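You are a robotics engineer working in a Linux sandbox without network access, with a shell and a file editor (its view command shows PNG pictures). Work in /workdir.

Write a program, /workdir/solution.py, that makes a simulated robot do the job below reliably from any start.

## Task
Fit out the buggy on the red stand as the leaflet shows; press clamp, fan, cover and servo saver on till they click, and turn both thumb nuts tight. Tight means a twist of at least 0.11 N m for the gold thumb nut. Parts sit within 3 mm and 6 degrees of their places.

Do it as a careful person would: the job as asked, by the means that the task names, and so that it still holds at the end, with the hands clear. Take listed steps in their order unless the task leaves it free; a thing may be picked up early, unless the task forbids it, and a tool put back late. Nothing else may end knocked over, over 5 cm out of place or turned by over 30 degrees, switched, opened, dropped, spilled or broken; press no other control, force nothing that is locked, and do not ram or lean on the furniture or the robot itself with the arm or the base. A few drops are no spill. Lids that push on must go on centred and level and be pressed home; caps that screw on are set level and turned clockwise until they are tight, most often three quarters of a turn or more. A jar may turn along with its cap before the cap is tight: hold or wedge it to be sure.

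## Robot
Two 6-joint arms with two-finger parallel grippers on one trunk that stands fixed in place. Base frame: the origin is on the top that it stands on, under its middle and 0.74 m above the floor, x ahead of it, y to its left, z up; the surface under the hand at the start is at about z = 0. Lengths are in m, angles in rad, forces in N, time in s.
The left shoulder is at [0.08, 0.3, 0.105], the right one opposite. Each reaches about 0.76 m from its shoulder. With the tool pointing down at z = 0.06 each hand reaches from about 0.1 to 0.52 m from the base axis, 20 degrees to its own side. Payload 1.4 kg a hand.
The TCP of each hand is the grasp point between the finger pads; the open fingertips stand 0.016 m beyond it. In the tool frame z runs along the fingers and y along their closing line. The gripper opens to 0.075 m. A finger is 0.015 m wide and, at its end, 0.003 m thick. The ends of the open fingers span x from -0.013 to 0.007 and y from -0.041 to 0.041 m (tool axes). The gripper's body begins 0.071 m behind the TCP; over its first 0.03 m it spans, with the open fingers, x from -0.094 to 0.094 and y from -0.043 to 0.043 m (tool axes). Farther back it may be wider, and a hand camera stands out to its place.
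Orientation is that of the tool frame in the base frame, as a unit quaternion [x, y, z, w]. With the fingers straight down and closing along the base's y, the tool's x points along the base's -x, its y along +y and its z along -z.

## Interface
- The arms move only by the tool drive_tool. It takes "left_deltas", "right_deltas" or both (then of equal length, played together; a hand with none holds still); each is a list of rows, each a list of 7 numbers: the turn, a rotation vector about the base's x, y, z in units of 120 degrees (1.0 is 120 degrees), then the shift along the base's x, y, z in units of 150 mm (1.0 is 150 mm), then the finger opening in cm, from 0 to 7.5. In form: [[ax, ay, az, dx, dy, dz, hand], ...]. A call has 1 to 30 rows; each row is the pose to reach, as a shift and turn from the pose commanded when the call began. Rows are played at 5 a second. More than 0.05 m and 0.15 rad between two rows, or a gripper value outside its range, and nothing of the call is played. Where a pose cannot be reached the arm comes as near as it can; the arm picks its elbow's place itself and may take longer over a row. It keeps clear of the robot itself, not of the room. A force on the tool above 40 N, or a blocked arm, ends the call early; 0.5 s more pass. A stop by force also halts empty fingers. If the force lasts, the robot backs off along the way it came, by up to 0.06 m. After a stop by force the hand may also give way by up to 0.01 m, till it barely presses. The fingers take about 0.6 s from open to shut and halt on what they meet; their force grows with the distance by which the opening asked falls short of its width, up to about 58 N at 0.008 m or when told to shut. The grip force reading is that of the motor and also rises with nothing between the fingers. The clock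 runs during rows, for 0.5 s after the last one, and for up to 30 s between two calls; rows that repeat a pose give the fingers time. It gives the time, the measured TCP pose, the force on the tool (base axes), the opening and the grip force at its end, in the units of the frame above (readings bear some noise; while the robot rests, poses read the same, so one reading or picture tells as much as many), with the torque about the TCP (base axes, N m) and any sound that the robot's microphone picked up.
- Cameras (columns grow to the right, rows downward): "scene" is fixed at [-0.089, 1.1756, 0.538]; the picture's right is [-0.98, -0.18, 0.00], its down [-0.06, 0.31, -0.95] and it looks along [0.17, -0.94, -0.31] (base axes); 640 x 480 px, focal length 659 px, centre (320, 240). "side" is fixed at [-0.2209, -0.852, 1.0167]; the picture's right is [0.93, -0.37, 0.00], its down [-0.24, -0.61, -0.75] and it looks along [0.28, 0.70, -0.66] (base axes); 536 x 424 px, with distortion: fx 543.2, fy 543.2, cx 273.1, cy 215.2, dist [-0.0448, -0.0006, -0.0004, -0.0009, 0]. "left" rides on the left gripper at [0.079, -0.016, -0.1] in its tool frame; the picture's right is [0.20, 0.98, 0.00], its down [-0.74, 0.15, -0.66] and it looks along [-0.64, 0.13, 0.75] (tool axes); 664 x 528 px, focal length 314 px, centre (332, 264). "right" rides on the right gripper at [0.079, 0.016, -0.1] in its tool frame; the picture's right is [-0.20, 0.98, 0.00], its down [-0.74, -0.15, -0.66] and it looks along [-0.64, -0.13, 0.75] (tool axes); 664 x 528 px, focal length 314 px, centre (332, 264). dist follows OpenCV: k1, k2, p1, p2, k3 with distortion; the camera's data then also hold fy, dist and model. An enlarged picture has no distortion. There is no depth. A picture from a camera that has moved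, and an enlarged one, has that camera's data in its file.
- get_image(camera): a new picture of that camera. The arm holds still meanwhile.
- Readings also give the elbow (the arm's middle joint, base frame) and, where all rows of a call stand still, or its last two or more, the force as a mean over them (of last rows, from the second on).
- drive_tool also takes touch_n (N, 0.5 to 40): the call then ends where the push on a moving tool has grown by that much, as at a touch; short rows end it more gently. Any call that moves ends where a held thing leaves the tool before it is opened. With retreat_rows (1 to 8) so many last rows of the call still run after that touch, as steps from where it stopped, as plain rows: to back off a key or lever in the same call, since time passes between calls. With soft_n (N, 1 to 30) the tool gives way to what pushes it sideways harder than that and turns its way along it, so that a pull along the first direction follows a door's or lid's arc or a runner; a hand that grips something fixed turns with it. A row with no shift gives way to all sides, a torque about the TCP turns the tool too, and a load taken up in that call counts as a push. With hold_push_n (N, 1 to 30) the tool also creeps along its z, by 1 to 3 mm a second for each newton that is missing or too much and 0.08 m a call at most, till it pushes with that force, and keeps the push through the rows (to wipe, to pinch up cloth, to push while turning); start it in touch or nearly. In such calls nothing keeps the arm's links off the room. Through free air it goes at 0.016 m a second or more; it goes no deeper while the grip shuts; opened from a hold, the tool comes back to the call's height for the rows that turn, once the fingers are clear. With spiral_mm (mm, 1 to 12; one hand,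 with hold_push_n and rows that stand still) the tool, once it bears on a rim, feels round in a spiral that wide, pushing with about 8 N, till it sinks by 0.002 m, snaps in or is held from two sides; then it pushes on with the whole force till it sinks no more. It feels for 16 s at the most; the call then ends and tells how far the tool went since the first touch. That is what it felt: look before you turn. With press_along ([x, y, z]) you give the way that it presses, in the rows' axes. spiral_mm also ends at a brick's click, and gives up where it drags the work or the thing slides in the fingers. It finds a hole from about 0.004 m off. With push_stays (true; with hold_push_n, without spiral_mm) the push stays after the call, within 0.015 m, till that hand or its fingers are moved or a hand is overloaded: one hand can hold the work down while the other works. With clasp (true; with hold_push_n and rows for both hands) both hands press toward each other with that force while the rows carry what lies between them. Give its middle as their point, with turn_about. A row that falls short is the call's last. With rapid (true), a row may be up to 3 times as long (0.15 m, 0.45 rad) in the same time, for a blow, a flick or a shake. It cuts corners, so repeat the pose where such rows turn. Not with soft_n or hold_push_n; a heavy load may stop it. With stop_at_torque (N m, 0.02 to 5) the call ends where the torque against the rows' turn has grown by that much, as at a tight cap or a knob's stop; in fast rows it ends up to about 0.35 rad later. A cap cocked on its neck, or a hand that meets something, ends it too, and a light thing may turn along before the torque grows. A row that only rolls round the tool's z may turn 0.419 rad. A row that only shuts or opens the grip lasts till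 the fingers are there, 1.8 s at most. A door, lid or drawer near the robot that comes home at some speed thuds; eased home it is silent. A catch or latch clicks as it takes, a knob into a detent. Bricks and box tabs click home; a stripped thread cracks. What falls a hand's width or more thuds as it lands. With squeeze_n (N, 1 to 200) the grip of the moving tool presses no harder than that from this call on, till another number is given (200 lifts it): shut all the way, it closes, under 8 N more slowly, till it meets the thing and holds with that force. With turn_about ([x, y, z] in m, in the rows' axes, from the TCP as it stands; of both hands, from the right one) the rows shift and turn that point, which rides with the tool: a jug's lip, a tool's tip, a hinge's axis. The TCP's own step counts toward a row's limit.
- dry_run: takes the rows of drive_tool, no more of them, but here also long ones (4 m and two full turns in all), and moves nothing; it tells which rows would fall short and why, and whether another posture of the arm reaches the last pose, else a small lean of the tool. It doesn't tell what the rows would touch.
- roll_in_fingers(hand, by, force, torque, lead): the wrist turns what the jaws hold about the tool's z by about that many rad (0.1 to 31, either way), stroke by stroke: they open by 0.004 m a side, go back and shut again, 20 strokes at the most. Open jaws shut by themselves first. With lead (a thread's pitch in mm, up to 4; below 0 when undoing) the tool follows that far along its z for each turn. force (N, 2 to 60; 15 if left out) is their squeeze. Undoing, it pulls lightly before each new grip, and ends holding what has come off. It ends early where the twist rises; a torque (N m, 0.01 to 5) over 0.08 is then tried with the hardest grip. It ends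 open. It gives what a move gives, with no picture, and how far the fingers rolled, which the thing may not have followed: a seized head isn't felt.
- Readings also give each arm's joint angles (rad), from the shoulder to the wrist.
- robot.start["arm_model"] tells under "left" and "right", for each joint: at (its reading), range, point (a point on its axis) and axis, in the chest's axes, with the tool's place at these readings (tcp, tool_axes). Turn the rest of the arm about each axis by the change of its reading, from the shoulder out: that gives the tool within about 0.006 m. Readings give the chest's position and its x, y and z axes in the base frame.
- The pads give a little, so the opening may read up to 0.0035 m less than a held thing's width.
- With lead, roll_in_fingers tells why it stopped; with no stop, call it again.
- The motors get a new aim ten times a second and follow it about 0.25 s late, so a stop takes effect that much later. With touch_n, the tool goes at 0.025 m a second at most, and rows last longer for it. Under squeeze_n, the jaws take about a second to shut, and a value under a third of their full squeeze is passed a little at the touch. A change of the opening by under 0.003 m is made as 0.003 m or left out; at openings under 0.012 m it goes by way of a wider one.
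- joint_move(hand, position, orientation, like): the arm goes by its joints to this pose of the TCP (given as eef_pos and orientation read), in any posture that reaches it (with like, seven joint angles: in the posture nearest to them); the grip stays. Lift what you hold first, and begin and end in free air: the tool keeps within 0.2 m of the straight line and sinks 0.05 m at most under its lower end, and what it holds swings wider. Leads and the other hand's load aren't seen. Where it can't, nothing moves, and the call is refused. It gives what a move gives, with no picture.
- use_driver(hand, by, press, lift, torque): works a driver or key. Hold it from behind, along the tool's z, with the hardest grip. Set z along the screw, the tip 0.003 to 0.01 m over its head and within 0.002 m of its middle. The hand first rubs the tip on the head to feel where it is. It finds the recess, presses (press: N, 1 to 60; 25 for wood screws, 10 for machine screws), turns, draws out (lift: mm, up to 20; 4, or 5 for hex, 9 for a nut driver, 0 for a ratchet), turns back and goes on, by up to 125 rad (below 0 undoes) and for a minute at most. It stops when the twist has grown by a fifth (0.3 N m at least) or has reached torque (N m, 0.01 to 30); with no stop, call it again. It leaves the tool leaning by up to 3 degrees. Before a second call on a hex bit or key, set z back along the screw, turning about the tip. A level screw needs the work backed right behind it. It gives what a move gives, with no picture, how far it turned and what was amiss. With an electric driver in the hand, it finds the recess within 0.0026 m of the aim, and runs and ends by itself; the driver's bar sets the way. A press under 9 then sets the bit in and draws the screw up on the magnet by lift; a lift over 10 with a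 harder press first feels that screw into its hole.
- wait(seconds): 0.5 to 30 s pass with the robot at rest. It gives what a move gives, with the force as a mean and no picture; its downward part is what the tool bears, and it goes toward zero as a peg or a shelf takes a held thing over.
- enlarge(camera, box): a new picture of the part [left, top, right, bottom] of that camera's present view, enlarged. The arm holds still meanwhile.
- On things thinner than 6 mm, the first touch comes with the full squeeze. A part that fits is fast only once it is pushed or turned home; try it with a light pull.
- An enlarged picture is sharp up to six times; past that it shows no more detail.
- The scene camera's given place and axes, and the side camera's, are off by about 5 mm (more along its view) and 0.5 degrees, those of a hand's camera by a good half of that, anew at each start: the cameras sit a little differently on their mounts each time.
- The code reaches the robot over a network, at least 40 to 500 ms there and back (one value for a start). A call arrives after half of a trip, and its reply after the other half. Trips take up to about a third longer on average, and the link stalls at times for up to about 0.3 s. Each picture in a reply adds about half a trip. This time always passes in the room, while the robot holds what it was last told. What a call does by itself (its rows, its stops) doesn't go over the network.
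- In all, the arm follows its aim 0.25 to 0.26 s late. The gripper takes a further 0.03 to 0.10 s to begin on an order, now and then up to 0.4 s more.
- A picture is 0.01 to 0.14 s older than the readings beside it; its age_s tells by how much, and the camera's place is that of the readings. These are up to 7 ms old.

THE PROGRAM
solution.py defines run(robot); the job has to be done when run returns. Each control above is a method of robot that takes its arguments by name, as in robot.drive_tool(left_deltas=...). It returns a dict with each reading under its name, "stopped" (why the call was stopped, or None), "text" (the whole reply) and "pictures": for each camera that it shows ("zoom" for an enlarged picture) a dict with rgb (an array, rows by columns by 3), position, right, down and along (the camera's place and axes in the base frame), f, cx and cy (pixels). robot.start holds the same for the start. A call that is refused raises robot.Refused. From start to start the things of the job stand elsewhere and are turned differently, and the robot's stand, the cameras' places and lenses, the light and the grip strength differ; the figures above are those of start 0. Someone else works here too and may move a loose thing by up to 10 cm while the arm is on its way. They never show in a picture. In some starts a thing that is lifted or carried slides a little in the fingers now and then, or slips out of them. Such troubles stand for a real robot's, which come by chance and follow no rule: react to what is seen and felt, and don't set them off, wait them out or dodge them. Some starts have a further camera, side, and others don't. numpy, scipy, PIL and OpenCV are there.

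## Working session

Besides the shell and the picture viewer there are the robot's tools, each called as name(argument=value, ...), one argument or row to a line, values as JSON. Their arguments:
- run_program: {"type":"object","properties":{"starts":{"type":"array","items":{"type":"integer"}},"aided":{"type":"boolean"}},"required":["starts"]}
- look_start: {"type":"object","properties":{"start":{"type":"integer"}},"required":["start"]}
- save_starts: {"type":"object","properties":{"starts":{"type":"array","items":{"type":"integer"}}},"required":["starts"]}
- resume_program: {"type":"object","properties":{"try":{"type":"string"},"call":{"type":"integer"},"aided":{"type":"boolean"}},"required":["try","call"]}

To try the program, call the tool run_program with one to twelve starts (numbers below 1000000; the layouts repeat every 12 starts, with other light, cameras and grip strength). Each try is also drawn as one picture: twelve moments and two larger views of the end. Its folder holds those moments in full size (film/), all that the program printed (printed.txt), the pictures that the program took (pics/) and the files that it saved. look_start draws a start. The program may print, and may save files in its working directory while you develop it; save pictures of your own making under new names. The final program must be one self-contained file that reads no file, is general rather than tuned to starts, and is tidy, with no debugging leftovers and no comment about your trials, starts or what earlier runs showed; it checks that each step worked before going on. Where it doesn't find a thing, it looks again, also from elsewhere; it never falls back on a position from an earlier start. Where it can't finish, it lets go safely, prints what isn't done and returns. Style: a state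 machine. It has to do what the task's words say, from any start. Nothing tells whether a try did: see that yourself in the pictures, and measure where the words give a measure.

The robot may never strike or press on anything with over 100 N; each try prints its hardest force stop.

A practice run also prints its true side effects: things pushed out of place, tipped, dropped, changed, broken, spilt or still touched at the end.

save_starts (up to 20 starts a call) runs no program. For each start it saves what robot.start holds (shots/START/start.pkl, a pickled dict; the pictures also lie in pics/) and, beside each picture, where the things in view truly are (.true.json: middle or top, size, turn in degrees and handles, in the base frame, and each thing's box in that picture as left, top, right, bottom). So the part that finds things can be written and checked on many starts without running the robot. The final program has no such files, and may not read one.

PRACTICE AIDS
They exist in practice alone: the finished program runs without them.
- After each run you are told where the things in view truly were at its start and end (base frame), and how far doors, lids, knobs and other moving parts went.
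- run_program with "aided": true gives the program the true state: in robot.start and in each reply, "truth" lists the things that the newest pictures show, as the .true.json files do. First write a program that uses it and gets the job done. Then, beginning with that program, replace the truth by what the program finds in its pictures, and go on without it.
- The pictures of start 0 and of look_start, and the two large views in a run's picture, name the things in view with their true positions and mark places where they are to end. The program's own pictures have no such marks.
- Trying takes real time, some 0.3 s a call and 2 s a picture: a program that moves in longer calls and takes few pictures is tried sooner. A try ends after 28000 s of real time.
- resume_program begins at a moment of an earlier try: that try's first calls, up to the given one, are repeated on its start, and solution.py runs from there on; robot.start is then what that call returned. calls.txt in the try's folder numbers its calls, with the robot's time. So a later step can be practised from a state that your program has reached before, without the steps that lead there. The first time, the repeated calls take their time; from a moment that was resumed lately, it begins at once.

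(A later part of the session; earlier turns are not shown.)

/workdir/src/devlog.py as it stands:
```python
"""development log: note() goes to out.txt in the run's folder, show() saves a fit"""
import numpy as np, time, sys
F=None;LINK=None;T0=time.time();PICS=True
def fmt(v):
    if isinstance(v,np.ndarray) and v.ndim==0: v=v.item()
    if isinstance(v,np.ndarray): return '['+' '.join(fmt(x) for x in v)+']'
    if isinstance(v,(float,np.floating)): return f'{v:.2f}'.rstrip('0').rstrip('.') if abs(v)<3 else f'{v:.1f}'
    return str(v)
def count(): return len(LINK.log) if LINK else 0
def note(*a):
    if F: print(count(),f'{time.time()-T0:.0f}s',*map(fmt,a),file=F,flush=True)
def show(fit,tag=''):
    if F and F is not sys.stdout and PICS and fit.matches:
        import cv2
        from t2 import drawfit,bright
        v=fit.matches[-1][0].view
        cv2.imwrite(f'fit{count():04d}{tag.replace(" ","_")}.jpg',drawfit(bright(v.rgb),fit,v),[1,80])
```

```bash
cd /workdir && wc -l src/*.py dev/*.py && ls runs
```

```text
    17 src/devlog.py
    15 src/devtruth.py
    93 src/s11_job.py
   179 src/s1_geometry.py
   167 src/s2_shapes.py
   222 src/s3_models.py
   176 src/s4_vision.py
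   133 src/s5_planning.py
   274 src/s6_arm.py
   433 src/s7_grasps.py
   108 src/s8_sighting.py
   196 src/s9_handling.py
    19 dev/b1.py
    21 dev/b2.py
    40 dev/b3.py
    12 dev/e1.py
    15 dev/e2.py
     8 dev/e3.py
    25 dev/e4.py
    26 dev/f1.py
    43 dev/g1.py
    28 dev/g2.py
     7 dev/g3.py
    13 dev/g4.py
    36 dev/h1.py
    12 dev/h2.py
    19 dev/k1.py
     6 dev/l.py
    31 dev/layouts.py
    94 dev/lib0.py
     7 dev/m.py
    13 dev/mont.py
     8 dev/p0.py
    69 dev/p1.py
    13 dev/p2.py
    93 dev/r.py
    90 dev/t2.py
    27 dev/tools.py
    97 dev/x.py
    82 dev/y.py
  2967 total
002_start3
003_start3
004_start3
005_start1
005_start10
005_start8
006_start3
007_start3
008_start3
009_start7
010_start7
011_start7
012_start7
013_start1
014_start1
015_start1
016_start1
017_start1
018_start1
```

```bash
cd /workdir && cat src/s1_geometry.py src/s2_shapes.py
```

```text
import functools
import itertools
import types

import cv2
import numpy as np
from scipy import ndimage
from scipy.spatial import ConvexHull
from scipy.spatial.transform import Rotation
from devlog import note, show  # DEV

# ----------------------------------------------------------------------------------------------------------------------
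# Poses (4 x 4 matrices; most functions also take stacks of them)
# ----------------------------------------------------------------------------------------------------------------------
MM = 0.001
DEG = np.pi / 180
X, Y, Z = np.eye(3)


def rot(axis, angle):
    """Rotation about the x (0), y (1) or z (2) axis."""
    angle = np.asarray(angle, float)
    i, j = (axis + 1) % 3, (axis + 2) % 3
    r = np.zeros(angle.shape + (3, 3))
    r[..., axis, axis] = 1
    r[..., i, i] = r[..., j, j] = np.cos(angle)
    r[..., j, i] = np.sin(angle)
    r[..., i, j] = -r[..., j, i]
    return r


def pose(r=np.eye(3), p=(0, 0, 0)):
    r, p = np.asarray(r, float), np.asarray(p, float)
    m = np.zeros(np.broadcast_shapes(r.shape[:-2], p.shape[:-1]) + (4, 4))
    m[..., :3, :3], m[..., :3, 3], m[..., 3, 3] = r, p, 1
    return m


def flat(x, y, z=0.0, yaw=0.0):
    return pose(rot(2, yaw), np.stack(np.broadcast_arrays(x, y, z), -1))


def inv(m):
    r = np.swapaxes(m[..., :3, :3], -1, -2)
    return pose(r, -np.einsum('...ij,...j->...i', r, m[..., :3, 3]))


def apply(m, points):
    points = np.asarray(points, float)
    if m.ndim == 2:
        return points @ m[:3, :3].T + m[:3, 3]
    return points @ np.swapaxes(m[..., :3, :3], -1, -2) + (m[..., None, :3, 3] if points.ndim > 1 else m[..., :3, 3])


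def turn(vector):
    return Rotation.from_rotvec(np.array(vector, float)).as_matrix()


def turn_of(r):
    return Rotation.from_matrix(r).as_rotvec()


def nudge(step):
    """The pose of a small step: three shifts, then a rotation vector."""
    return pose(turn(step[3:]), step[:3])


def step_of(m):
    return np.concatenate([m[..., :3, 3], turn_of(m[..., :3, :3])], -1)


def covariance_in(frame, spread):
    """The covariance of a step whose spread is given in another frame, which has this pose."""
    r = frame[:3, :3]
    change = np.block([[r, np.cross(frame[:3, 3], r.T).T], [0 * r, r]]) * spread
    return change @ change.T


def shifted(m, shift):
    out = m.copy()
    out[..., :3, 3] += shift
    return out


def between(a, b, t):
    """Poses on the straight way from a (t = 0) to b (t = 1)."""
    t = np.asarray(t, float)[..., None]
    return pose(turn(t * turn_of(b[:3, :3] @ a[:3, :3].T)) @ a[:3, :3], a[:3, 3] + t * (b[:3, 3] - a[:3, 3]))


def apart(a, b):
    """Distance and angle between two poses."""
    step = step_of(inv(a) @ b)
    return norm(step[..., :3]), norm(step[..., 3:])


def norm(v):
    return np.linalg.norm(v, axis=-1)


def unit(v):
    v = np.asarray(v, float)
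    return v / np.maximum(norm(v), 1e-12)[..., None]


def yaw_of(m):
    return np.arctan2(m[..., 1, 0], m[..., 0, 0])


def wrap(angle, period=2 * np.pi):
    return (angle + period / 2) % period - period / 2


def squared_up(r):
    u, _, v = np.linalg.svd(r)
    return u @ v


# ----------------------------------------------------------------------------------------------------------------------
# Arm kinematics. Joints: base turn, shoulder, elbow, wrist pitch, wrist swing, wrist roll; the same signs on both arms.
# ----------------------------------------------------------------------------------------------------------------------
HANDS = ('left', 'right')
SIDE = {'left': 1, 'right': -1}
JOINT_AXES = (2, 1, 1, 1, 0, 2)
JOINT_OFFSETS = ((0, 0, 0), (0.02, 0, 0), (0, 0, 0.264), (-0.06, 0, 0.245), (0, 0, 0.074), (0, 0, 0))
TCP_OFFSET = np.array([0.044, 0, 0.1663])
LOWER = np.array([-2.58, -1.536, 0.035, -1.536, -1.536, -2.059])
UPPER = np.array([2.58, 2.059, 3.054, 1.536, 1.536, 2.059])
DOWN = np.diag([-1.0, 1.0, -1.0])


def arm_base(hand):
    return np.array([0.06, 0.3 * SIDE[hand], 0.105])


def link_frames(hand, q):
    """The frames behind the six joints, then that of the tool."""
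    q = np.asarray(q, float)
    frames = [pose(p=arm_base(hand))]
    for i, (axis, offset) in enumerate(zip(JOINT_AXES, JOINT_OFFSETS)):
        frames.append(frames[-1] @ pose(rot(axis, q[..., i]), offset))
    return frames[1:] + [frames[-1] @ pose(p=TCP_OFFSET)]


def forward(hand, q):
    return link_frames(hand, q)[-1]


def jacobian(hand, q):
    frames = link_frames(hand, q)
    axes = np.stack([f[..., :3, a] for f, a in zip(frames, JOINT_AXES)], -2)
    levers = np.stack([frames[-1][..., :3, 3] - f[..., :3, 3] for f in frames[:6]], -2)
    return np.swapaxes(np.concatenate([np.cross(axes, levers), axes], -1), -1, -2)


def inverse(hand, tool):
    """Joint angles (elbow up) for a tool pose, and how far they keep from the ends of their ranges (< 0: out of reach)."""
    r = tool[..., :3, :3]
    wrist = tool[..., :3, 3] - r @ TCP_OFFSET - arm_base(hand)
    yaw = np.arctan2(wrist[..., 1], wrist[..., 0])
    local = rot(2, -yaw) @ r
    swing = -np.arcsin(np.clip(local[..., 1, 2], -1, 1))
    pitch = np.arctan2(local[..., 0, 2], local[..., 2, 2]) % (2 * np.pi)
    roll = np.arctan2(local[..., 1, 0], local[..., 1, 1])
    out = np.hypot(wrist[..., 0], wrist[..., 1]) - 0.02 - 0.074 * np.sin(pitch)
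    up = wrist[..., 2] - 0.074 * np.cos(pitch)
    upper, fore = 0.264, np.hypot(0.245, 0.06)
    cosine = (out ** 2 + up ** 2 - upper ** 2 - fore ** 2) / (2 * upper * fore)
    bend = np.arccos(np.clip(cosine, -1, 1))
    shoulder = np.arctan2(out, up) - np.arctan2(fore * np.sin(bend), upper + fore * np.cos(bend))
    elbow = bend + np.arctan2(0.06, 0.245)
    q = np.stack([yaw, shoulder, elbow, pitch - shoulder - elbow, swing, roll], -1)
    return q, np.minimum(np.minimum(q - LOWER, UPPER - q).min(-1), 2 * (0.97 - cosine))


def camera_mount(hand):
    s = SIDE[hand]
    axes = np.array([[0.203 * s, 0.9792, 0], [-0.7385, 0.1531 * s, -0.6566], [-0.643, 0.1333 * s, 0.7542]])
    return pose(squared_up(axes.T), (0.0787, -0.0165 * s, -0.1001))
from s1_geometry import *  # DEV

# ----------------------------------------------------------------------------------------------------------------------
# Shapes: unions of coloured convex solids, given in mm
# ----------------------------------------------------------------------------------------------------------------------
COLOURS = {
    'wood': (120, 95, 62), 'plate': (118, 126, 130), 'black': (24, 24, 25), 'hand': (42, 42, 42),
    'blue': (25, 72, 150), 'stand': (150, 52, 42), 'red': (120, 18, 14), 'orange': (165, 68, 14),
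    'purple': (66, 30, 104), 'gold': (150, 108, 26), 'yellow': (130, 122, 14), 'white': (190, 190, 186),
    'silver': (120, 120, 118), 'clear': (140, 135, 125), 'band': (120, 30, 12), 'label': (170, 60, 55),
    'groove': (100, 22, 4), 'any': (0, 0, 0),
}
COLOUR_NAMES = list(COLOURS)
FIELD_REACH = 0.08


def prism(colour, outline, axis, low, high):
    """A convex outline drawn out along an axis; the outline's coordinates are the other two, in their order."""
    outline = np.array(outline, float)
    return colour, np.vstack([np.insert(outline, axis, end, axis=1) for end in (low, high)])


def block(colour, x, y, z):
    """A box; each side is given by its two ends, or by its length where it is centred."""
    x, y, z = [(-s / 2, s / 2) if np.isscalar(s) else s for s in (x, y, z)]
    return prism(colour, [(x[0], y[0]), (x[1], y[0]), (x[1], y[1]), (x[0], y[1])], 2, *z)


def rounded(colour, x, y, z, radius):
    """A box with rounded edges."""
    corners = block(colour, x, y, z)[1]
    outward = np.sign(corners - corners.mean(0))
    ways = unit(list(itertools.product((0, 1), repeat=3))[1:])
    return colour, np.vstack([corners + outward * radius * (way - 1) for way in ways])


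def disc(colour, axis, diameter, low, high, at=(0, 0), sides=32):
    a = np.arange(sides) * 2 * np.pi / sides
    return prism(colour, np.c_[np.cos(a), np.sin(a)] * diameter / 2 + at, axis, low, high)


def rod(colour, start, end, diameter):
    along = unit(np.subtract(end, start))
    u = unit(np.cross(along, (0.3, 0.9, 0.2)))
    a = np.arange(14)[:, None] * np.pi / 7
    ring = (np.cos(a) * u + np.sin(a) * np.cross(along, u)) * diameter / 2
    return colour, np.vstack([ring + start, ring + end])


def tray(colour, x, y, size_x, size_y, z, wall):
    """Four walls round a free rectangle of the given size."""
    a, b = size_x / 2, size_y / 2
    return ([block(colour, (x + s * a, x + s * (a + wall)), (y - b - wall, y + b + wall), z) for s in (-1, 1)]
            + [block(colour, (x - a, x + a), (y + s * b, y + s * (b + wall)), z) for s in (-1, 1)])


def mirrored(solids, axis=0):
    flip = np.where(np.arange(3) == axis, -1, 1)
    return solids + [(colour, corners * flip) for colour, corners in solids]


class Shape:
    """Solids with their planes and edges. Those in `rough` hide and obstruct, but their edges are not looked for."""

    def __init__(self, solids, rough=()):
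        self.exact = len(solids)
        solids = list(solids) + list(rough)
        self.colour = np.array([COLOUR_NAMES.index(colour) for colour, _ in solids])
        self.solids = [np.array(corners, float) * MM for _, corners in solids]
        self.corners = np.vstack(self.solids)
        self.centres = np.array([(c.min(0) + c.max(0)) / 2 for c in self.solids])
        self.radii = np.array([norm(c - m).max() for c, m in zip(self.solids, self.centres)])
        self.low, self.high = self.corners.min(0), self.corners.max(0)
        self.middle, self.radius = (self.low + self.high) / 2, norm(self.high - self.low) / 2
        planes, edges, normals, first = [], [], [], 0
        for index, corners in enumerate(self.solids):
            hull = ConvexHull(corners)
            planes.append(hull.equations[np.unique(hull.equations.round(5) + 0.0, axis=0, return_index=True)[1]])
            for face, neighbours in enumerate(hull.neighbors if index < self.exact else ()):
                for k, other in enumerate(neighbours):
                    pair = hull.equations[[face, other], :3]
                    if other > face and pair[0] @ pair[1] < 0.99999:
                        edges.append(np.delete(hull.simplices[face], k) + first)
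                        normals.append(pair)
            first += len(corners)
        most = max(len(p) for p in planes)
        self.planes = np.array([p[np.arange(most) % len(p)] for p in planes])
        self.edges, self.normals = np.array(edges, int).reshape(-1, 2), np.array(normals).reshape(-1, 2, 3)
        self.sharp = (self.normals[:, 0] * self.normals[:, 1]).sum(1) < 0.8

    def cast(self, eye, rays):
        """For unit rays from a point: the distance to the first solid (inf for none), its index and its normal."""
        offsets = self.centres - eye
        along = rays @ offsets.T
        ray, solid = np.nonzero(((offsets ** 2).sum(1) - along ** 2 < self.radii ** 2) & (along > -self.radii))
        distance, index, normal = np.full(len(rays), np.inf), np.zeros(len(rays), int), np.zeros((len(rays), 3))
        if len(ray):
            height = (self.planes[..., :3] @ eye + self.planes[..., 3])[solid]
            slope = np.einsum('ijk,ik->ij', self.planes[solid, :, :3], rays[ray])
            slope[np.abs(slope) < 1e-12] = 1e-12
            reach = -height / slope
            entries = np.where(slope < 0, reach, -np.inf)
            entry = entries.max(1)
            hits = np.nonzero((entry < np.where(slope > 0, reach, np.inf).min(1)) & (entry > 0))[0]
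            hits = hits[np.argsort(-entry[hits])]
            distance[ray[hits]], index[ray[hits]] = entry[hits], solid[hits]
            normal[ray[hits]] = self.planes[solid[hits], entries[hits].argmax(1), :3]
        return distance, index, normal

    def field(self):
        """Distances to the shape on a grid: its origin, its step and the values."""
        step = max(1.5 * MM, self.radius / 100)
        origin = self.low - FIELD_REACH
        axes = [np.arange(a, b + FIELD_REACH + step, step, dtype=np.float32) for a, b in zip(origin, self.high)]
        values = np.full([len(a) for a in axes], FIELD_REACH, np.float32)
        for corners, planes in zip(self.solids, self.planes):
            low, high = corners.min(0), corners.max(0)
            part = tuple(slice(*np.searchsorted(a, (u - FIELD_REACH, v + FIELD_REACH))) for a, u, v in zip(axes, low, high))
            grid = np.ix_(*[a[s] for a, s in zip(axes, part)])
            box = np.sqrt(sum(np.float32(np.maximum(np.maximum(u - g, g - v), 0)) ** 2 for g, u, v in zip(grid, low, high)))
            distance = np.where(box > 0, box, np.float32(-1))
            for a, b, c, d in np.float32(np.unique(planes, axis=0)):
                np.maximum(distance, a * grid[0] + b * grid[1] + (c * grid[2] + d), out=distance)
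            np.minimum(values[part], distance, out=values[part])
        return origin, step, values

    def distance(self, points):
        """Distance of points in the shape's frame from it, up to FIELD_REACH; below zero inside."""
        origin, step, values = self.field
        return ndimage.map_coordinates(values, ((points - origin) / step).T, order=1, cval=FIELD_REACH)

    def surface(self, spacing):
        """Points all over the outside, with their normals and colours."""
        found = []
        for corners, colour in zip(self.solids, self.colour):
            hull = ConvexHull(corners)
            for (a, b, c), plane in zip(corners[hull.simplices], hull.equations):
                n = int(max(norm(b - a), norm(c - a), norm(c - b)) / spacing * 1.5) + 1
                u, v = np.array([(i, j) for i in range(n + 1) for j in range(n + 1 - i)]).T[..., None] / n
                points = a + u * (b - a) + v * (c - a)
                found.append(np.c_[points, np.tile(np.r_[plane[:3], colour], (len(points), 1))])
        found = np.vstack(found)
        probes = found[:, :3] + 0.1 * MM * found[:, 3:6]
        for planes in self.planes:
            outside = (probes @ planes[:, :3].T + planes[:, 3]).max(1) > 0
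            found, probes = found[outside], probes[outside]
        cells = np.c_[np.floor(found[:, :3] / spacing), np.rint(found[:, 3:6] * 0.8), found[:, 6]]
        order = np.argsort(norm(found[:, :3] / spacing - cells[:, :3] - 0.5))
        found = found[order[np.unique(cells[order], axis=0, return_index=True)[1]]]
        return found[:, :3], found[:, 3:6], found[:, 6].astype(int)


def cast(things, rays):
    """Casts rays from the camera at (shape, pose in the camera) pairs: distance, colour, normal and thing of each hit."""
    distance, normal = np.full(len(rays), np.inf), np.zeros((len(rays), 3))
    colour, thing = np.full(len(rays), COLOUR_NAMES.index('wood')), np.full(len(rays), -1)
    for k, (shape, where) in enumerate(things):
        middle = apply(where, shape.middle)
        near = np.nonzero(middle @ middle - (rays @ middle) ** 2 < shape.radius ** 2)[0]
        if len(near):
            d, index, n = shape.cast(inv(where)[:3, 3], rays[near] @ where[:3, :3])
            nearer = d < distance[near]
            hit = near[nearer]
            distance[hit], colour[hit], thing[hit] = d[nearer], shape.colour[index[nearer]], k
            normal[hit] = n[nearer] @ where[:3, :3].T
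    return distance, colour, normal, thing
```

```bash
cd /workdir && cat src/s3_models.py src/s4_vision.py
```

```text
from s2_shapes import *  # DEV

# ----------------------------------------------------------------------------------------------------------------------
# The buggy on its stand and what stands round it, in the buggy's frame: the origin lies on the table midway between the
# axles, y points to the nose and z up
# ----------------------------------------------------------------------------------------------------------------------
DECK = 43.0


def buggy_shape():
    deck = [
        *tray('black', -36, 0, 48.2, 136.2, (DECK, 50), 2), *tray('black', 32, -17, 35.2, 35.2, (DECK, 47.5), 2),
        *tray('black', 32, 31, 37.2, 25.2, (DECK, 47.5), 2), *tray('black', 32, 76, 41.2, 21.2, (DECK, 51.6), 2),
        block('blue', (6.2, 53.6), (-85.8, -50.2), (DECK, 44.5)), block('blue', (-0.9, 0.7), (-79.7, -56.3), (DECK, 53.5)),
        block('black', (63.5, 65.8), (-43.5, 87.6), (DECK, 48)), block('black', (-65.9, -63.5), 175.2, (DECK, 48)),
    ]
    for s in (-1, 1):
        deck += [
            disc('blue', 2, 8.2, DECK, 66.5, (-36, 80 * s), 16), disc('white', 2, 5, 66.5, 78, (-36, 80 * s), 16),
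            block('blue', (16.3, 43.8), (-68 + 18.6 * s, -68 + 21.8 * s), (DECK, 59.4)),
            block('blue', (55.6, 58.2), (-68 + 8.4 * s, -68 + 20.6 * s), (DECK, 69.4)),
            block('blue', (32 + 22.8 * s, 32 + 27.7 * s), (70.3, 81.7), (DECK, 67.6)),
        ]
    body = [
        prism('plate', [(a * x, b * y) for x, y in ((65.8, 89.7), (40, 98)) for a in (-1, 1) for b in (-1, 1)], 2, 40, DECK),
        *mirrored([prism('plate', [(a * x, y) for x, y in ((40, 98), (32.2, 118), (20, 149.6)) for a in (-1, 1)], 2, 40, DECK)], 1),
        block('stand', 139.6, 175, (32, 40)), *mirrored([block('stand', (66, 71), 90, (40, 48.1))]),
        block('black', 41, (113.8, 149), (DECK, 70.2)), block('black', 43.4, (-113.4, -147), (DECK, 76)),
        block('black', 24.8, (-113.4, -95), (DECK, 78.7)), block('black', 71, (147, 167.4), (40.5, 50.5)),
        disc('white', 0, 55.3, 66, 70.3, (-101, 62.5)),
    ]
    side = [disc('black', 0, 70.4, 74.4, 99, (y, 62)) for y in (-130, 130)] + [disc('black', 2, 6, DECK, 61.6, (22, 104), 12)]
    side += [prism('blue', [(0, z), (16.7, z), (37.9, 106.2), (35.3, 111.6), (0, 101.1)], 1, y, y + 3)
             for y, z in ((131.7, 70.2), (-125.4, 76))]
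    side += mirrored([prism('black', [(20, 113.2), (20, 146.8), (64.5, 140), (64.5, 120)], 2, DECK, 47.5),
                      block('black', (64.5, 74), (123.8, 136.2), (DECK, 72.5))], 1)
    rods = [rod('any', (36, y, 106), (55, y, 50), 17) for y in (141, -134)] + [rod('any', (22, 104, 55), (72, 118, 55), 3)]
    rods += [rod('any', (20, y, z), (72, y, z), 4) for y in (130, -130) for z in (58, 70)]
    rods = mirrored(rods) + [rod('any', (13, -101, 63), (66, -101, 63), 4), rod('any', (-22, 104, 55), (22, 104, 55), 4)]
    foot = [block('any', 112, 140, (0, 6)), disc('any', 2, 54, 6, 32, sides=16)]
    return Shape(deck + body + mirrored(side), rods + foot)


BUGGY = buggy_shape()
FURNITURE = Shape([], [
    ('any', np.array([(230, 228, 0), (253, -218, 0), (350, 225, 282), (373, -218, 282), (440, 230, 0), (440, -218, 0)])),
    prism('any', [(225, 0), (350, 300), (440, 0)], 1, -950, -490),
    block('any', (440, 460), (-950, 600), (0, 600)),
    block('any', (143, 269), (-466, -340), (0, 77)),
    block('any', (-12, 56), (-384, -346), (0, 24)),
    block('any', (-104, -33), (-396, -344), (0, 34)),
    block('any', (-104, 90), (-468, -419), (0, 30)),
    block('any', (-130, 140), (-950, -510), (0, 12)),
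])
TABLE = np.array([(-0.378, -0.5), (0.44, 0.34)])


# ----------------------------------------------------------------------------------------------------------------------
# The kit. A part's frame has the buggy's axes once the part is seated, and its origin in the underside.
# ----------------------------------------------------------------------------------------------------------------------
class Kind:
    """A sort of part.

    seats: where its origin belongs. base: the kind that it sits on. turns: how often it looks the same in a full turn.
    grips: for each way to pinch it, the closing axis, the width and the spots where the fingertips may end.
    entry: how far above its seat it comes level with anything that may stop it.
    rim: how far above its seat it rests where it has missed its tray, stud or cradle.
    corner: the corner of its underside, where it goes into a tray; negative where it goes over one.
    button: where it is pressed till it clicks. rests: how it may lie on the table. weight: in N.
    drop: how far above its seat it is let go, where the fingers have no room further down.
    """

    def __init__(self, name, shape, seats, grips, rim, entry=None, turns=1, corner=None, button=None, base=None,
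                 rests=(np.eye(4),), weight=0.2, drop=0):
        self.name, self.shape, self.turns, self.base, self.weight = name, shape, turns, base, weight
        self.seats, self.rests = [pose(p=np.array(seat) * MM) for seat in seats], np.array(rests)
        self.grips = [(axis, width * MM, np.array(places) * MM) for axis, width, places in grips]
        self.rim, self.entry, self.drop = rim * MM, (entry or rim) * MM, drop * MM
        self.button, self.corner = [None if v is None else np.array(v) * MM for v in (button, corner)]
        self.alike = flat(0, 0, 0, np.arange(turns) * 2 * np.pi / turns)


def spots(xs, ys, zs):
    return list(itertools.product(xs, ys, zs))


def motor_kind():
    axis = (0, 18)
    solids = [disc('silver', 0, 36, -23.4, 25, axis), disc('black', 0, 33.7, -26.4, -23.4, axis),
              disc('silver', 0, 11.5, 25, 28.5, axis, 16), disc('gold', 0, 12, 31.2, 36.8, axis, 16)]
    shape = Shape(solids, [disc('any', 0, 3, 28.5, 31.2, axis, 8)])
    return Kind('motor', shape, [(29, -68, 44.5)], [(1, 36, spots((0, -10, 10, -19, 20), [0], [13]))], 9, 23,
                weight=1.6, drop=2.5)


def clamp_kind():
    angles = np.linspace(0, np.pi / 2, 6)
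    half = [prism('red', [(r * np.cos(a), 3 + r * np.sin(a)) for r in (18.4, 21.9) for a in pair], 0, -12.9, 12.9)
            for pair in zip(angles, angles[1:])] + [block('red', 25.8, (18.4, 21.9), (0, 3))]
    fins = [block('red', 25.8, (y - 0.8, y + 0.8), (4 + np.sqrt(18.4 ** 2 - y ** 2), 33.7)) for y in range(-15, 16, 5)]
    grips = [(0, 25.8, spots([0], [0], [25])), (1, 43.8, spots((0, -5, 5), [0], (3.5, 6.5)))]
    rests = [np.eye(4)] + [pose(rot(1, -s * np.pi / 2), (0.017 * s, 0, 0.0129)) for s in (1, -1)]
    return Kind('clamp', Shape(mirrored(half, 1) + fins), [(30, -68, 59.5)], grips, 3, 21, 2, button=(0, 0, 33.7),
                rests=rests)


def controller_kind():
    grooves = [block('groove', 29, (k * 3.66 - 1.21, k * 3.66 + 1.21), (19, 19.7)) for k in range(-3, 4)]
    solids = [rounded('black', 34, 34, (0, 11.8), 0.6), block('orange', 34, 34, (11.8, 19.65)), *grooves,
              *tray('orange', 0, 0, 29, 29, (19.65, 22.85), 1.8)]
    grips = [(0, 34, spots([0], (0, -11, 11), (9, 5))), (1, 34, spots((0, -11, 11), [0], (9, 5)))]
    return Kind('speed controller', Shape(solids), [(32, -17, DECK)], grips, 4, turns=2, corner=(17, 17), weight=0.5)


def fan_kind():
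    shape = Shape([rounded('black', 28, 28, (0, 11.1), 1), disc('white', 2, 9.2, 10.8, 11.15, sides=20)])
    grips = [(0, 28, spots([0], (0, -9, 9), [5]))]
    return Kind('fan', shape, [(32, -17, DECK + 19.7)], grips, 3.2, turns=4, corner=(14, 14), button=(0, 0, 11),
                base='speed controller')


def receiver_kind():
    shape = Shape([rounded('purple', 36, 24, (0, 16), 0.9), block('white', (-16.1, 5), 20.2, (15.5, 16.1)),
                   block('black', (7.5, 15.5), 19, (15.5, 16.1))])
    grips = [(0, 36, spots([0], (0, -7, 7), (7, 5))), (1, 24, spots((0, -12, 12), [0], (7, 5)))]
    return Kind('receiver', shape, [(32, 31, DECK)], grips, 4, corner=(18, 12))


def cover_kind():
    grips = [(0, 45.6, spots([0], (0, -11, 11), [7])), (1, 33.6, spots((0, -16, 16), [0], [7]))]
    shape = Shape([rounded('clear', 45.4, 33.4, (0, 19), 1.2)])
    return Kind('cover', shape, [(32, 31, DECK)], grips, 4, 16, 2, (-21, -15), (0, 0, 19))


def servo_kind():
    solids = [rounded('black', 39.9, 19.8, (0, 34.1), 1.1), block('band', 40, 19.9, (9.5, 21.2)),
              block('black', 54, 17.8, (26.5, 28.1)), block('white', (0, 18.2), 16.3, (34, 34.2)),
              disc('black', 2, 13.2, 34.1, 37.8, (-10.1, 0), 20), disc('gold', 2, 5.7, 37.8, 41, (-10.1, 0), 16)]
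    grips = [(1, 20, spots((0, -11, 11), [0], (18, 12)))]
    return Kind('servo', Shape(solids), [(32, 76, DECK)], grips, 8.6, 25, corner=(20, 10), weight=0.5)


def saver_kind():
    arm = prism('white', [(-5.2, 0), (5.2, 0), (3.1, 23.9), (-3.1, 23.9)], 2, 7.9, 11)
    shape = Shape([disc('white', 2, 15, 0, 11, sides=24), arm], [disc('any', 2, 5, 11, 17, (0, 20.5), 10)])
    return Kind('servo saver', shape, [(22, 76, DECK + 38)], [(0, 15, spots([0], [0], (3, 5)))], 3.5,
                button=(0, 0, 11), base='servo')


def pack_kind():
    section = [(s * (11.7 + 12 * np.cos(a)), 12 + 12 * np.sin(a)) for a in np.linspace(-1, 1, 9) * np.pi / 2 for s in (1, -1)]
    shape = Shape([prism('black', section, 1, -66.3, 66.3), block('label', 31, (-47.3, 36.3), (23.5, 24.1)),
                   block('white', 24.9, (-1.5, 33.8), (23.5, 24.15))])
    grips = [(0, 47, spots([0], (0, -12, 12, -24, 24), [9]))]
    return Kind('pack', shape, [(-36, 0, DECK)], grips, 7, corner=(23.5, 67.5), weight=3)


def strap_kind():
    shape = Shape([block('blue', 20, 178, (0, 2.4)), block('blue', 11.4, 43.3, (2.4, 13.1))],
                  [block('blue', 2.5, 126, (2.4, 4))] + [disc('any', 2, 8, 0, 2.45, (0, y), 12) for y in (-80, 80)])
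    return Kind('strap', shape, [(-36, 0, 67)], [(0, 11.5, spots([0], (0, -13, 13), (5, 7.5)))], 11, turns=2)


def nut_kind():
    shape = Shape([disc('gold', 2, 20, 0, 10.2, sides=24)], [disc('any', 2, 6, 9.8, 10.25, sides=12)])
    return Kind('thumb nut', shape, [(-36, -80, 70), (-36, 80, 70)], [(0, 20, spots([0], [0], (3, 5)))], 8, turns=24)


MOTOR, CLAMP, CONTROLLER, FAN, RECEIVER, COVER, SERVO, SAVER, PACK, STRAP, NUT = KIT = (
    motor_kind(), clamp_kind(), controller_kind(), fan_kind(), receiver_kind(), cover_kind(), servo_kind(), saver_kind(),
    pack_kind(), strap_kind(), nut_kind())

# ----------------------------------------------------------------------------------------------------------------------
# The robot's own shape
# ----------------------------------------------------------------------------------------------------------------------
MAST = Shape([], [disc('any', 2, 104, 0, 40), disc('any', 2, 76, 40, 75), rod('any', (0, 0, 50), (-172, 0, 555), 44)])
ARM_FOOT = Shape([], [block('any', 74, 202, (0, 4)), disc('any', 2, 76, 0, 70)])
FINGERTIP = 0.016
FINGER_SECTIONS = ((16, -5, 6, 0, 3.1), (-10.6, -29.9, 6.3, 1.3, 7.7), (-53.4, -64.8, 6.8, 3.3, 25.2), (-60, -90, 6.9, 3.6, 25.2))


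def finger_solids(gap):
    """One finger in the tool's frame; each section gives z, the span in x and the span outward from the closing plane."""
    rings = [[(x, gap / 2 + y, z) for x in (back, front) for y in (inner, outer)]
             for z, back, front, inner, outer in FINGER_SECTIONS]
    return [('hand', np.array(a + b)) for a, b in zip(rings, rings[1:])]


@functools.lru_cache(maxsize=40)
def hand_shape(gap):
    """The gripper as its camera sees it, with the fingers `gap` mm apart."""
    body = [block('any', (-94, 9), gap + 50, (-71, -60.1)), block('any', (-94, 9), 90, (-95, -71))]
    return Shape(mirrored(finger_solids(gap), 1), body)


def beads(start, end, radius):
    """Spheres (x, y, z, radius) along a line, from mm to m."""
    count = int(norm(np.subtract(end, start)) / radius) + 2
    return np.c_[np.linspace(start, end, count), np.full(count, radius)] * MM


def finger_points():
    finger = Shape(finger_solids(0) + [block('hand', (-94, 9), (0, 25), (-71, -60))])
    fine, coarse = finger.surface(3 * MM)[0], finger.surface(9 * MM)[0]
    points = np.vstack([fine[fine[:, 2] > -0.004], coarse[coarse[:, 2] <= -0.004], finger.corners])
    return points[np.unique(np.rint(points / (2 * MM)), axis=0, return_index=True)[1]]


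FINGER_POINTS = finger_points()
LINK_SPHERES = (
    (1, beads((0, 0, 40), (0, 0, 264), 38)),
    (2, np.vstack([beads((0, 0, 0), (-55, 0, 30), 46), beads((-60, 0, 60), (-60, 0, 245), 37)])),
    (3, np.vstack([beads((0, 0, 0), (0, 0, 74), 42), beads((-40, 0, 74), (-62, 0, 74), 42)])),
    (5, beads((0, 0, 20), (0, 0, 62), 32)),
)


@functools.cache
def palm_spheres(hand):
    rows = [beads((-82, y, -84), (-3, y, -84), 15) for y in (-32, -11, 11, 32)]
    y = -16 * SIDE[hand]
    return np.vstack(rows + [beads((-15, y, -124), (66, y, -116), 11), beads((82, y, -106), (86, y, -108), 19)])
from s2_shapes import *  # DEV

# ----------------------------------------------------------------------------------------------------------------------
# Pictures, and the fitting of shapes to the edges in them
# ----------------------------------------------------------------------------------------------------------------------
def features(rgb):
    """Log brightness and two hue values that change little with shade."""
    rgb = np.asarray(rgb, np.float32)
    level = rgb.mean(-1) + 16
    r, g, b = rgb[..., 0], rgb[..., 1], rgb[..., 2]
    return np.stack([np.log(level), (r - g) / level, ((r + g) / 2 - b) / level], -1)


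COLOUR_FEATURES = features(list(COLOURS.values()))


class View:
    """One picture with its lens."""

    def __init__(self, picture, gain=(1, 1, 1)):
        self.rgb = cv2.GaussianBlur(np.asarray(picture['rgb'], np.float32), (0, 0), 0.8) * np.float32(gain)
        self.features = features(self.rgb)
        self.f, self.centre = picture['f'], np.array([picture['cx'], picture['cy']]) - 0.5
        self.size = np.array(self.rgb.shape[1::-1])

    def project(self, points):
        return points[..., :2] / np.maximum(points[..., 2:], 1e-3) * self.f + self.centre

    def rays(self, pixels):
        return unit(np.concatenate([(pixels - self.centre) / self.f, np.ones_like(pixels[..., :1])], -1))

    def inside(self, pixels, margin=0):
        return np.all((pixels >= margin) & (pixels <= self.size - 1 - margin), -1)

    def sample(self, pixels, image=None):
        grid = np.float32(pixels).reshape(len(pixels), -1, 2)
        image = self.rgb if image is None else image
        values = cv2.remap(image, grid, None, cv2.INTER_LINEAR, borderMode=cv2.BORDER_REPLICATE)
        return values.reshape(pixels.shape[:-1] + image.shape[2:])


class Outline:
    """Points on the visible edges of a shape, with the change of colour that is expected across each."""

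    def __init__(self, view, shape, where, others=(), count=500):
        self.view = view
        ends = shape.corners[shape.edges]
        facing = np.einsum('ijk,ik->ij', shape.normals, inv(where)[:3, 3] - ends[:, 0]) > 0
        seen = apply(where, ends)
        used = (facing[:, 0] != facing[:, 1]) | (facing.all(1) & shape.sharp)
        corners = view.project(seen)
        used &= (seen[..., 2].max(1) > 0.02) & (corners.max(1) > 0).all(1) & (corners.min(1) < view.size).all(1)
        used = np.nonzero(used)[0]
        length = norm(seen[used, 1] - seen[used, 0]) * view.f / np.maximum(seen[used, :, 2].mean(1), 0.05)
        total = np.r_[0, np.cumsum(length)]
        spacing = max(2.5, min(total[-1] / (2.5 * count), 9.0))
        marks = np.arange(spacing / 2, total[-1], spacing)
        k = np.searchsorted(total, marks, 'right') - 1
        edge, t = used[k], ((marks - total[k]) / length[k])[:, None]
        points = seen[edge, 0] * (1 - t) + seen[edge, 1] * t
        pixels = view.project(points)
        keep = (points[:, 2] > 0.02) & view.inside(pixels, 4)
        edge, t, points, pixels = edge[keep], t[keep], points[keep], pixels[keep]
        along = unit(view.project(points + 1e-4 * unit(seen[edge, 1] - seen[edge, 0])) - pixels)
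        across = along[:, ::-1] * (-1, 1)
        rays = view.rays(np.vstack([pixels + s * across for s in (-0.3, 0.3, -2.5, 2.5)]))
        hits = cast([(shape, where), *others], rays)
        distance, colour, normal, thing = [h.reshape((4, len(pixels)) + h.shape[1:]) for h in hits]
        depth = norm(points)
        keep = (distance[:2].max(0) > depth - 0.0008) & (thing[:2] == 0).any(0) & ((thing[:2] == 0) | (distance[:2] > depth - 0.0012)).all(0)
        keep &= (colour != COLOUR_NAMES.index('any')).all(0) & (colour[0] == colour[2]) & (colour[1] == colour[3])
        self.contrast = COLOUR_FEATURES[colour[1]] - COLOUR_FEATURES[colour[0]]
        self.plain = colour[0] == colour[1]
        keep &= ~self.plain | ((normal[0] * normal[1]).sum(1) < 0.8) & (colour[0] != COLOUR_NAMES.index('black'))
        self.contrast, self.plain, self.colours = self.contrast[keep], self.plain[keep], colour[:2, keep].T
        self.edge, self.t = edge[keep], t[keep]
        self.points, self.pixels, self.across = apply(inv(where), points[keep]), pixels[keep], across[keep]
        self.spacing = spacing

    def candidates(self, reach, step):
        """The strength and the exact offset of each edge that the picture shows across each point, within reach steps."""
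        offsets = np.arange(-reach - 3, reach + 4)[:, None, None] * step
        along = self.across[:, ::-1] * (1, -1)
        grid = np.swapaxes(self.pixels + offsets * self.across, 0, 1)
        rgb = sum(self.view.sample(grid + s * step * along[:, None]) for s in (-1.2, 0, 1.2)) / 3
        profile = features(rgb)
        change = profile[:, 3:-1] - profile[:, 1:-3]
        expected = self.contrast * (0.6, 1.5, 1.5)
        signed = np.einsum('ijk,ik->ij', change * (1, 1.5, 1.5), unit(expected))
        value = np.where(self.plain[:, None], 0.5 * np.abs(change[..., 0]), np.maximum(signed, 0))
        value /= value + np.where(self.plain, 0.1, np.clip(0.12 * norm(expected), 0.04, 0.15))[:, None]
        here = value[:, 1:-1]
        strength = here * ((here >= value[:, :-2]) & (here > value[:, 2:]) & (here > 0.25))
        slope = rgb[:, 2:] - rgb[:, :-2]
        near = np.einsum('ijck,ijc->ijk', np.lib.stride_tricks.sliding_window_view(slope, 5, 1), slope[:, 2:-2])
        top = near[..., 1:4].argmax(-1)[..., None]
        before, peak, after = np.moveaxis(np.take_along_axis(near, top + np.arange(3), -1), -1, 0)
        fine = np.clip(0.5 * (before - after) / np.minimum(before - 2 * peak + after, -1e-6), -0.6, 0.6)
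        return strength, (np.arange(-reach, reach + 1) + top[..., 0] - 1 + fine) * step

    def slopes(self, where):
        """How each point moves across its edge (px) with a small step of the shape in its own frame."""
        seen = apply(where, self.points)
        push = np.c_[self.across, -(self.across * seen[:, :2]).sum(1) / seen[:, 2]] * self.view.f / seen[:, 2:]
        push = push @ where[:3, :3]
        return np.c_[push, np.cross(self.points, push)]

    def offsets(self, where):
        return ((self.view.project(apply(where, self.points)) - self.pixels) * self.across).sum(1)


class Fit:
    """The pose of a shape in a camera that best explains the edges in some pictures, given a guess and its spread."""

    def __init__(self, views, shape, guess, spread, others=(), reaches=(10, 5, 3), start=None, count=500):
        prior = np.diag(1 / np.square(spread)) if np.ndim(spread) == 1 else np.linalg.inv(spread)
        self.where = guess if start is None else start
        self.information, self.score, self.points, self.matches = np.zeros((6, 6)), 0.0, 0, []
        finest = max(v.f for v in views)
        for reach in reaches:
            found = []
            for view in views:
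                outline = Outline(view, shape, self.where, others, count)
                if len(outline.points):
                    span = max(3.0, reach * view.f / finest)
                    step = max(1.0, span / 14)
                    found.append((outline, span, *outline.candidates(int(span / step) + 1, step)))
            if not found:
                self.score = 0.0
                return
            for narrow in (0.6, 0.4, 0.25, 0.2):
                self.refine(found, narrow, guess, prior)

    def refine(self, found, narrow, guess, prior):
        information, pull, self.matches, good, total = np.zeros((6, 6)), np.zeros(6), [], 0.0, 0.0
        for outline, span, strength, offset in found:
            width = max(0.8, narrow * span)
            miss = offset - outline.offsets(self.where)[:, None]
            value = strength ** 2 * np.exp(-0.5 * (miss / width) ** 2)
            best = value.argmax(1)[:, None]
            weight, miss = np.take_along_axis(value, best, 1)[:, 0], np.take_along_axis(miss, best, 1)[:, 0]
            slopes = outline.slopes(self.where)
            share = weight * min(1.0, outline.spacing / 12) / (1.2 * width) ** 2
            information += slopes.T @ (slopes * share[:, None])
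            pull += slopes.T @ (share * miss)
            counts = np.where(outline.plain, 0.2, 1.0) * outline.spacing / outline.view.f
            good += (counts * np.minimum(1, weight / 0.25)).sum()
            total += counts.sum()
            self.matches.append((outline, miss, weight))
        step = np.linalg.solve(information + prior, pull - prior @ step_of(inv(guess) @ self.where))
        self.where = self.where @ nudge(step)
        self.information, self.score = information, good / total
        self.points = sum(len(outline.points) for outline, *_ in found)


def best_shift(view, shape, where, others=(), reach=40):
    """Turns a camera's guess of a shape's pose by the shift of its outline that meets the most edges."""
    outline = Outline(view, shape, where, others, 300)
    use = ~outline.plain
    if use.sum() < 12:
        return where, 0.0
    step = max(1.0, reach / 24)
    n = int(reach / step)
    shifts = np.stack(np.meshgrid(*[np.arange(-n, n + 1) * step] * 2), -1).reshape(-1, 2)
    smooth = cv2.GaussianBlur(view.features, (0, 0), 0.7 * step)
    slope = np.dstack([cv2.Sobel(smooth, cv2.CV_32F, 1, 0), cv2.Sobel(smooth, cv2.CV_32F, 0, 1)]) * step / 4
    at = np.rint(outline.pixels[use, None] + shifts).astype(int)
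    inside = view.inside(at)
    at = np.clip(at, 0, view.size - 1)
    expected = unit(outline.contrast[use] * (0.6, 1.5, 1.5)) * (1, 1.5, 1.5)
    pattern = np.float32(np.hstack([expected * outline.across[use, :1], expected * outline.across[use, 1:]]))
    value = np.einsum('ijk,ik->ij', slope[at[..., 1], at[..., 0]], pattern)
    score = (value / (np.abs(value) + 0.12) * inside).mean(0)
    middle = outline.pixels[use].mean(0)
    a, b = view.rays(np.array([middle, middle + shifts[score.argmax()]]))
    return pose(turn(np.cross(a, b))) @ where, score.max()
```

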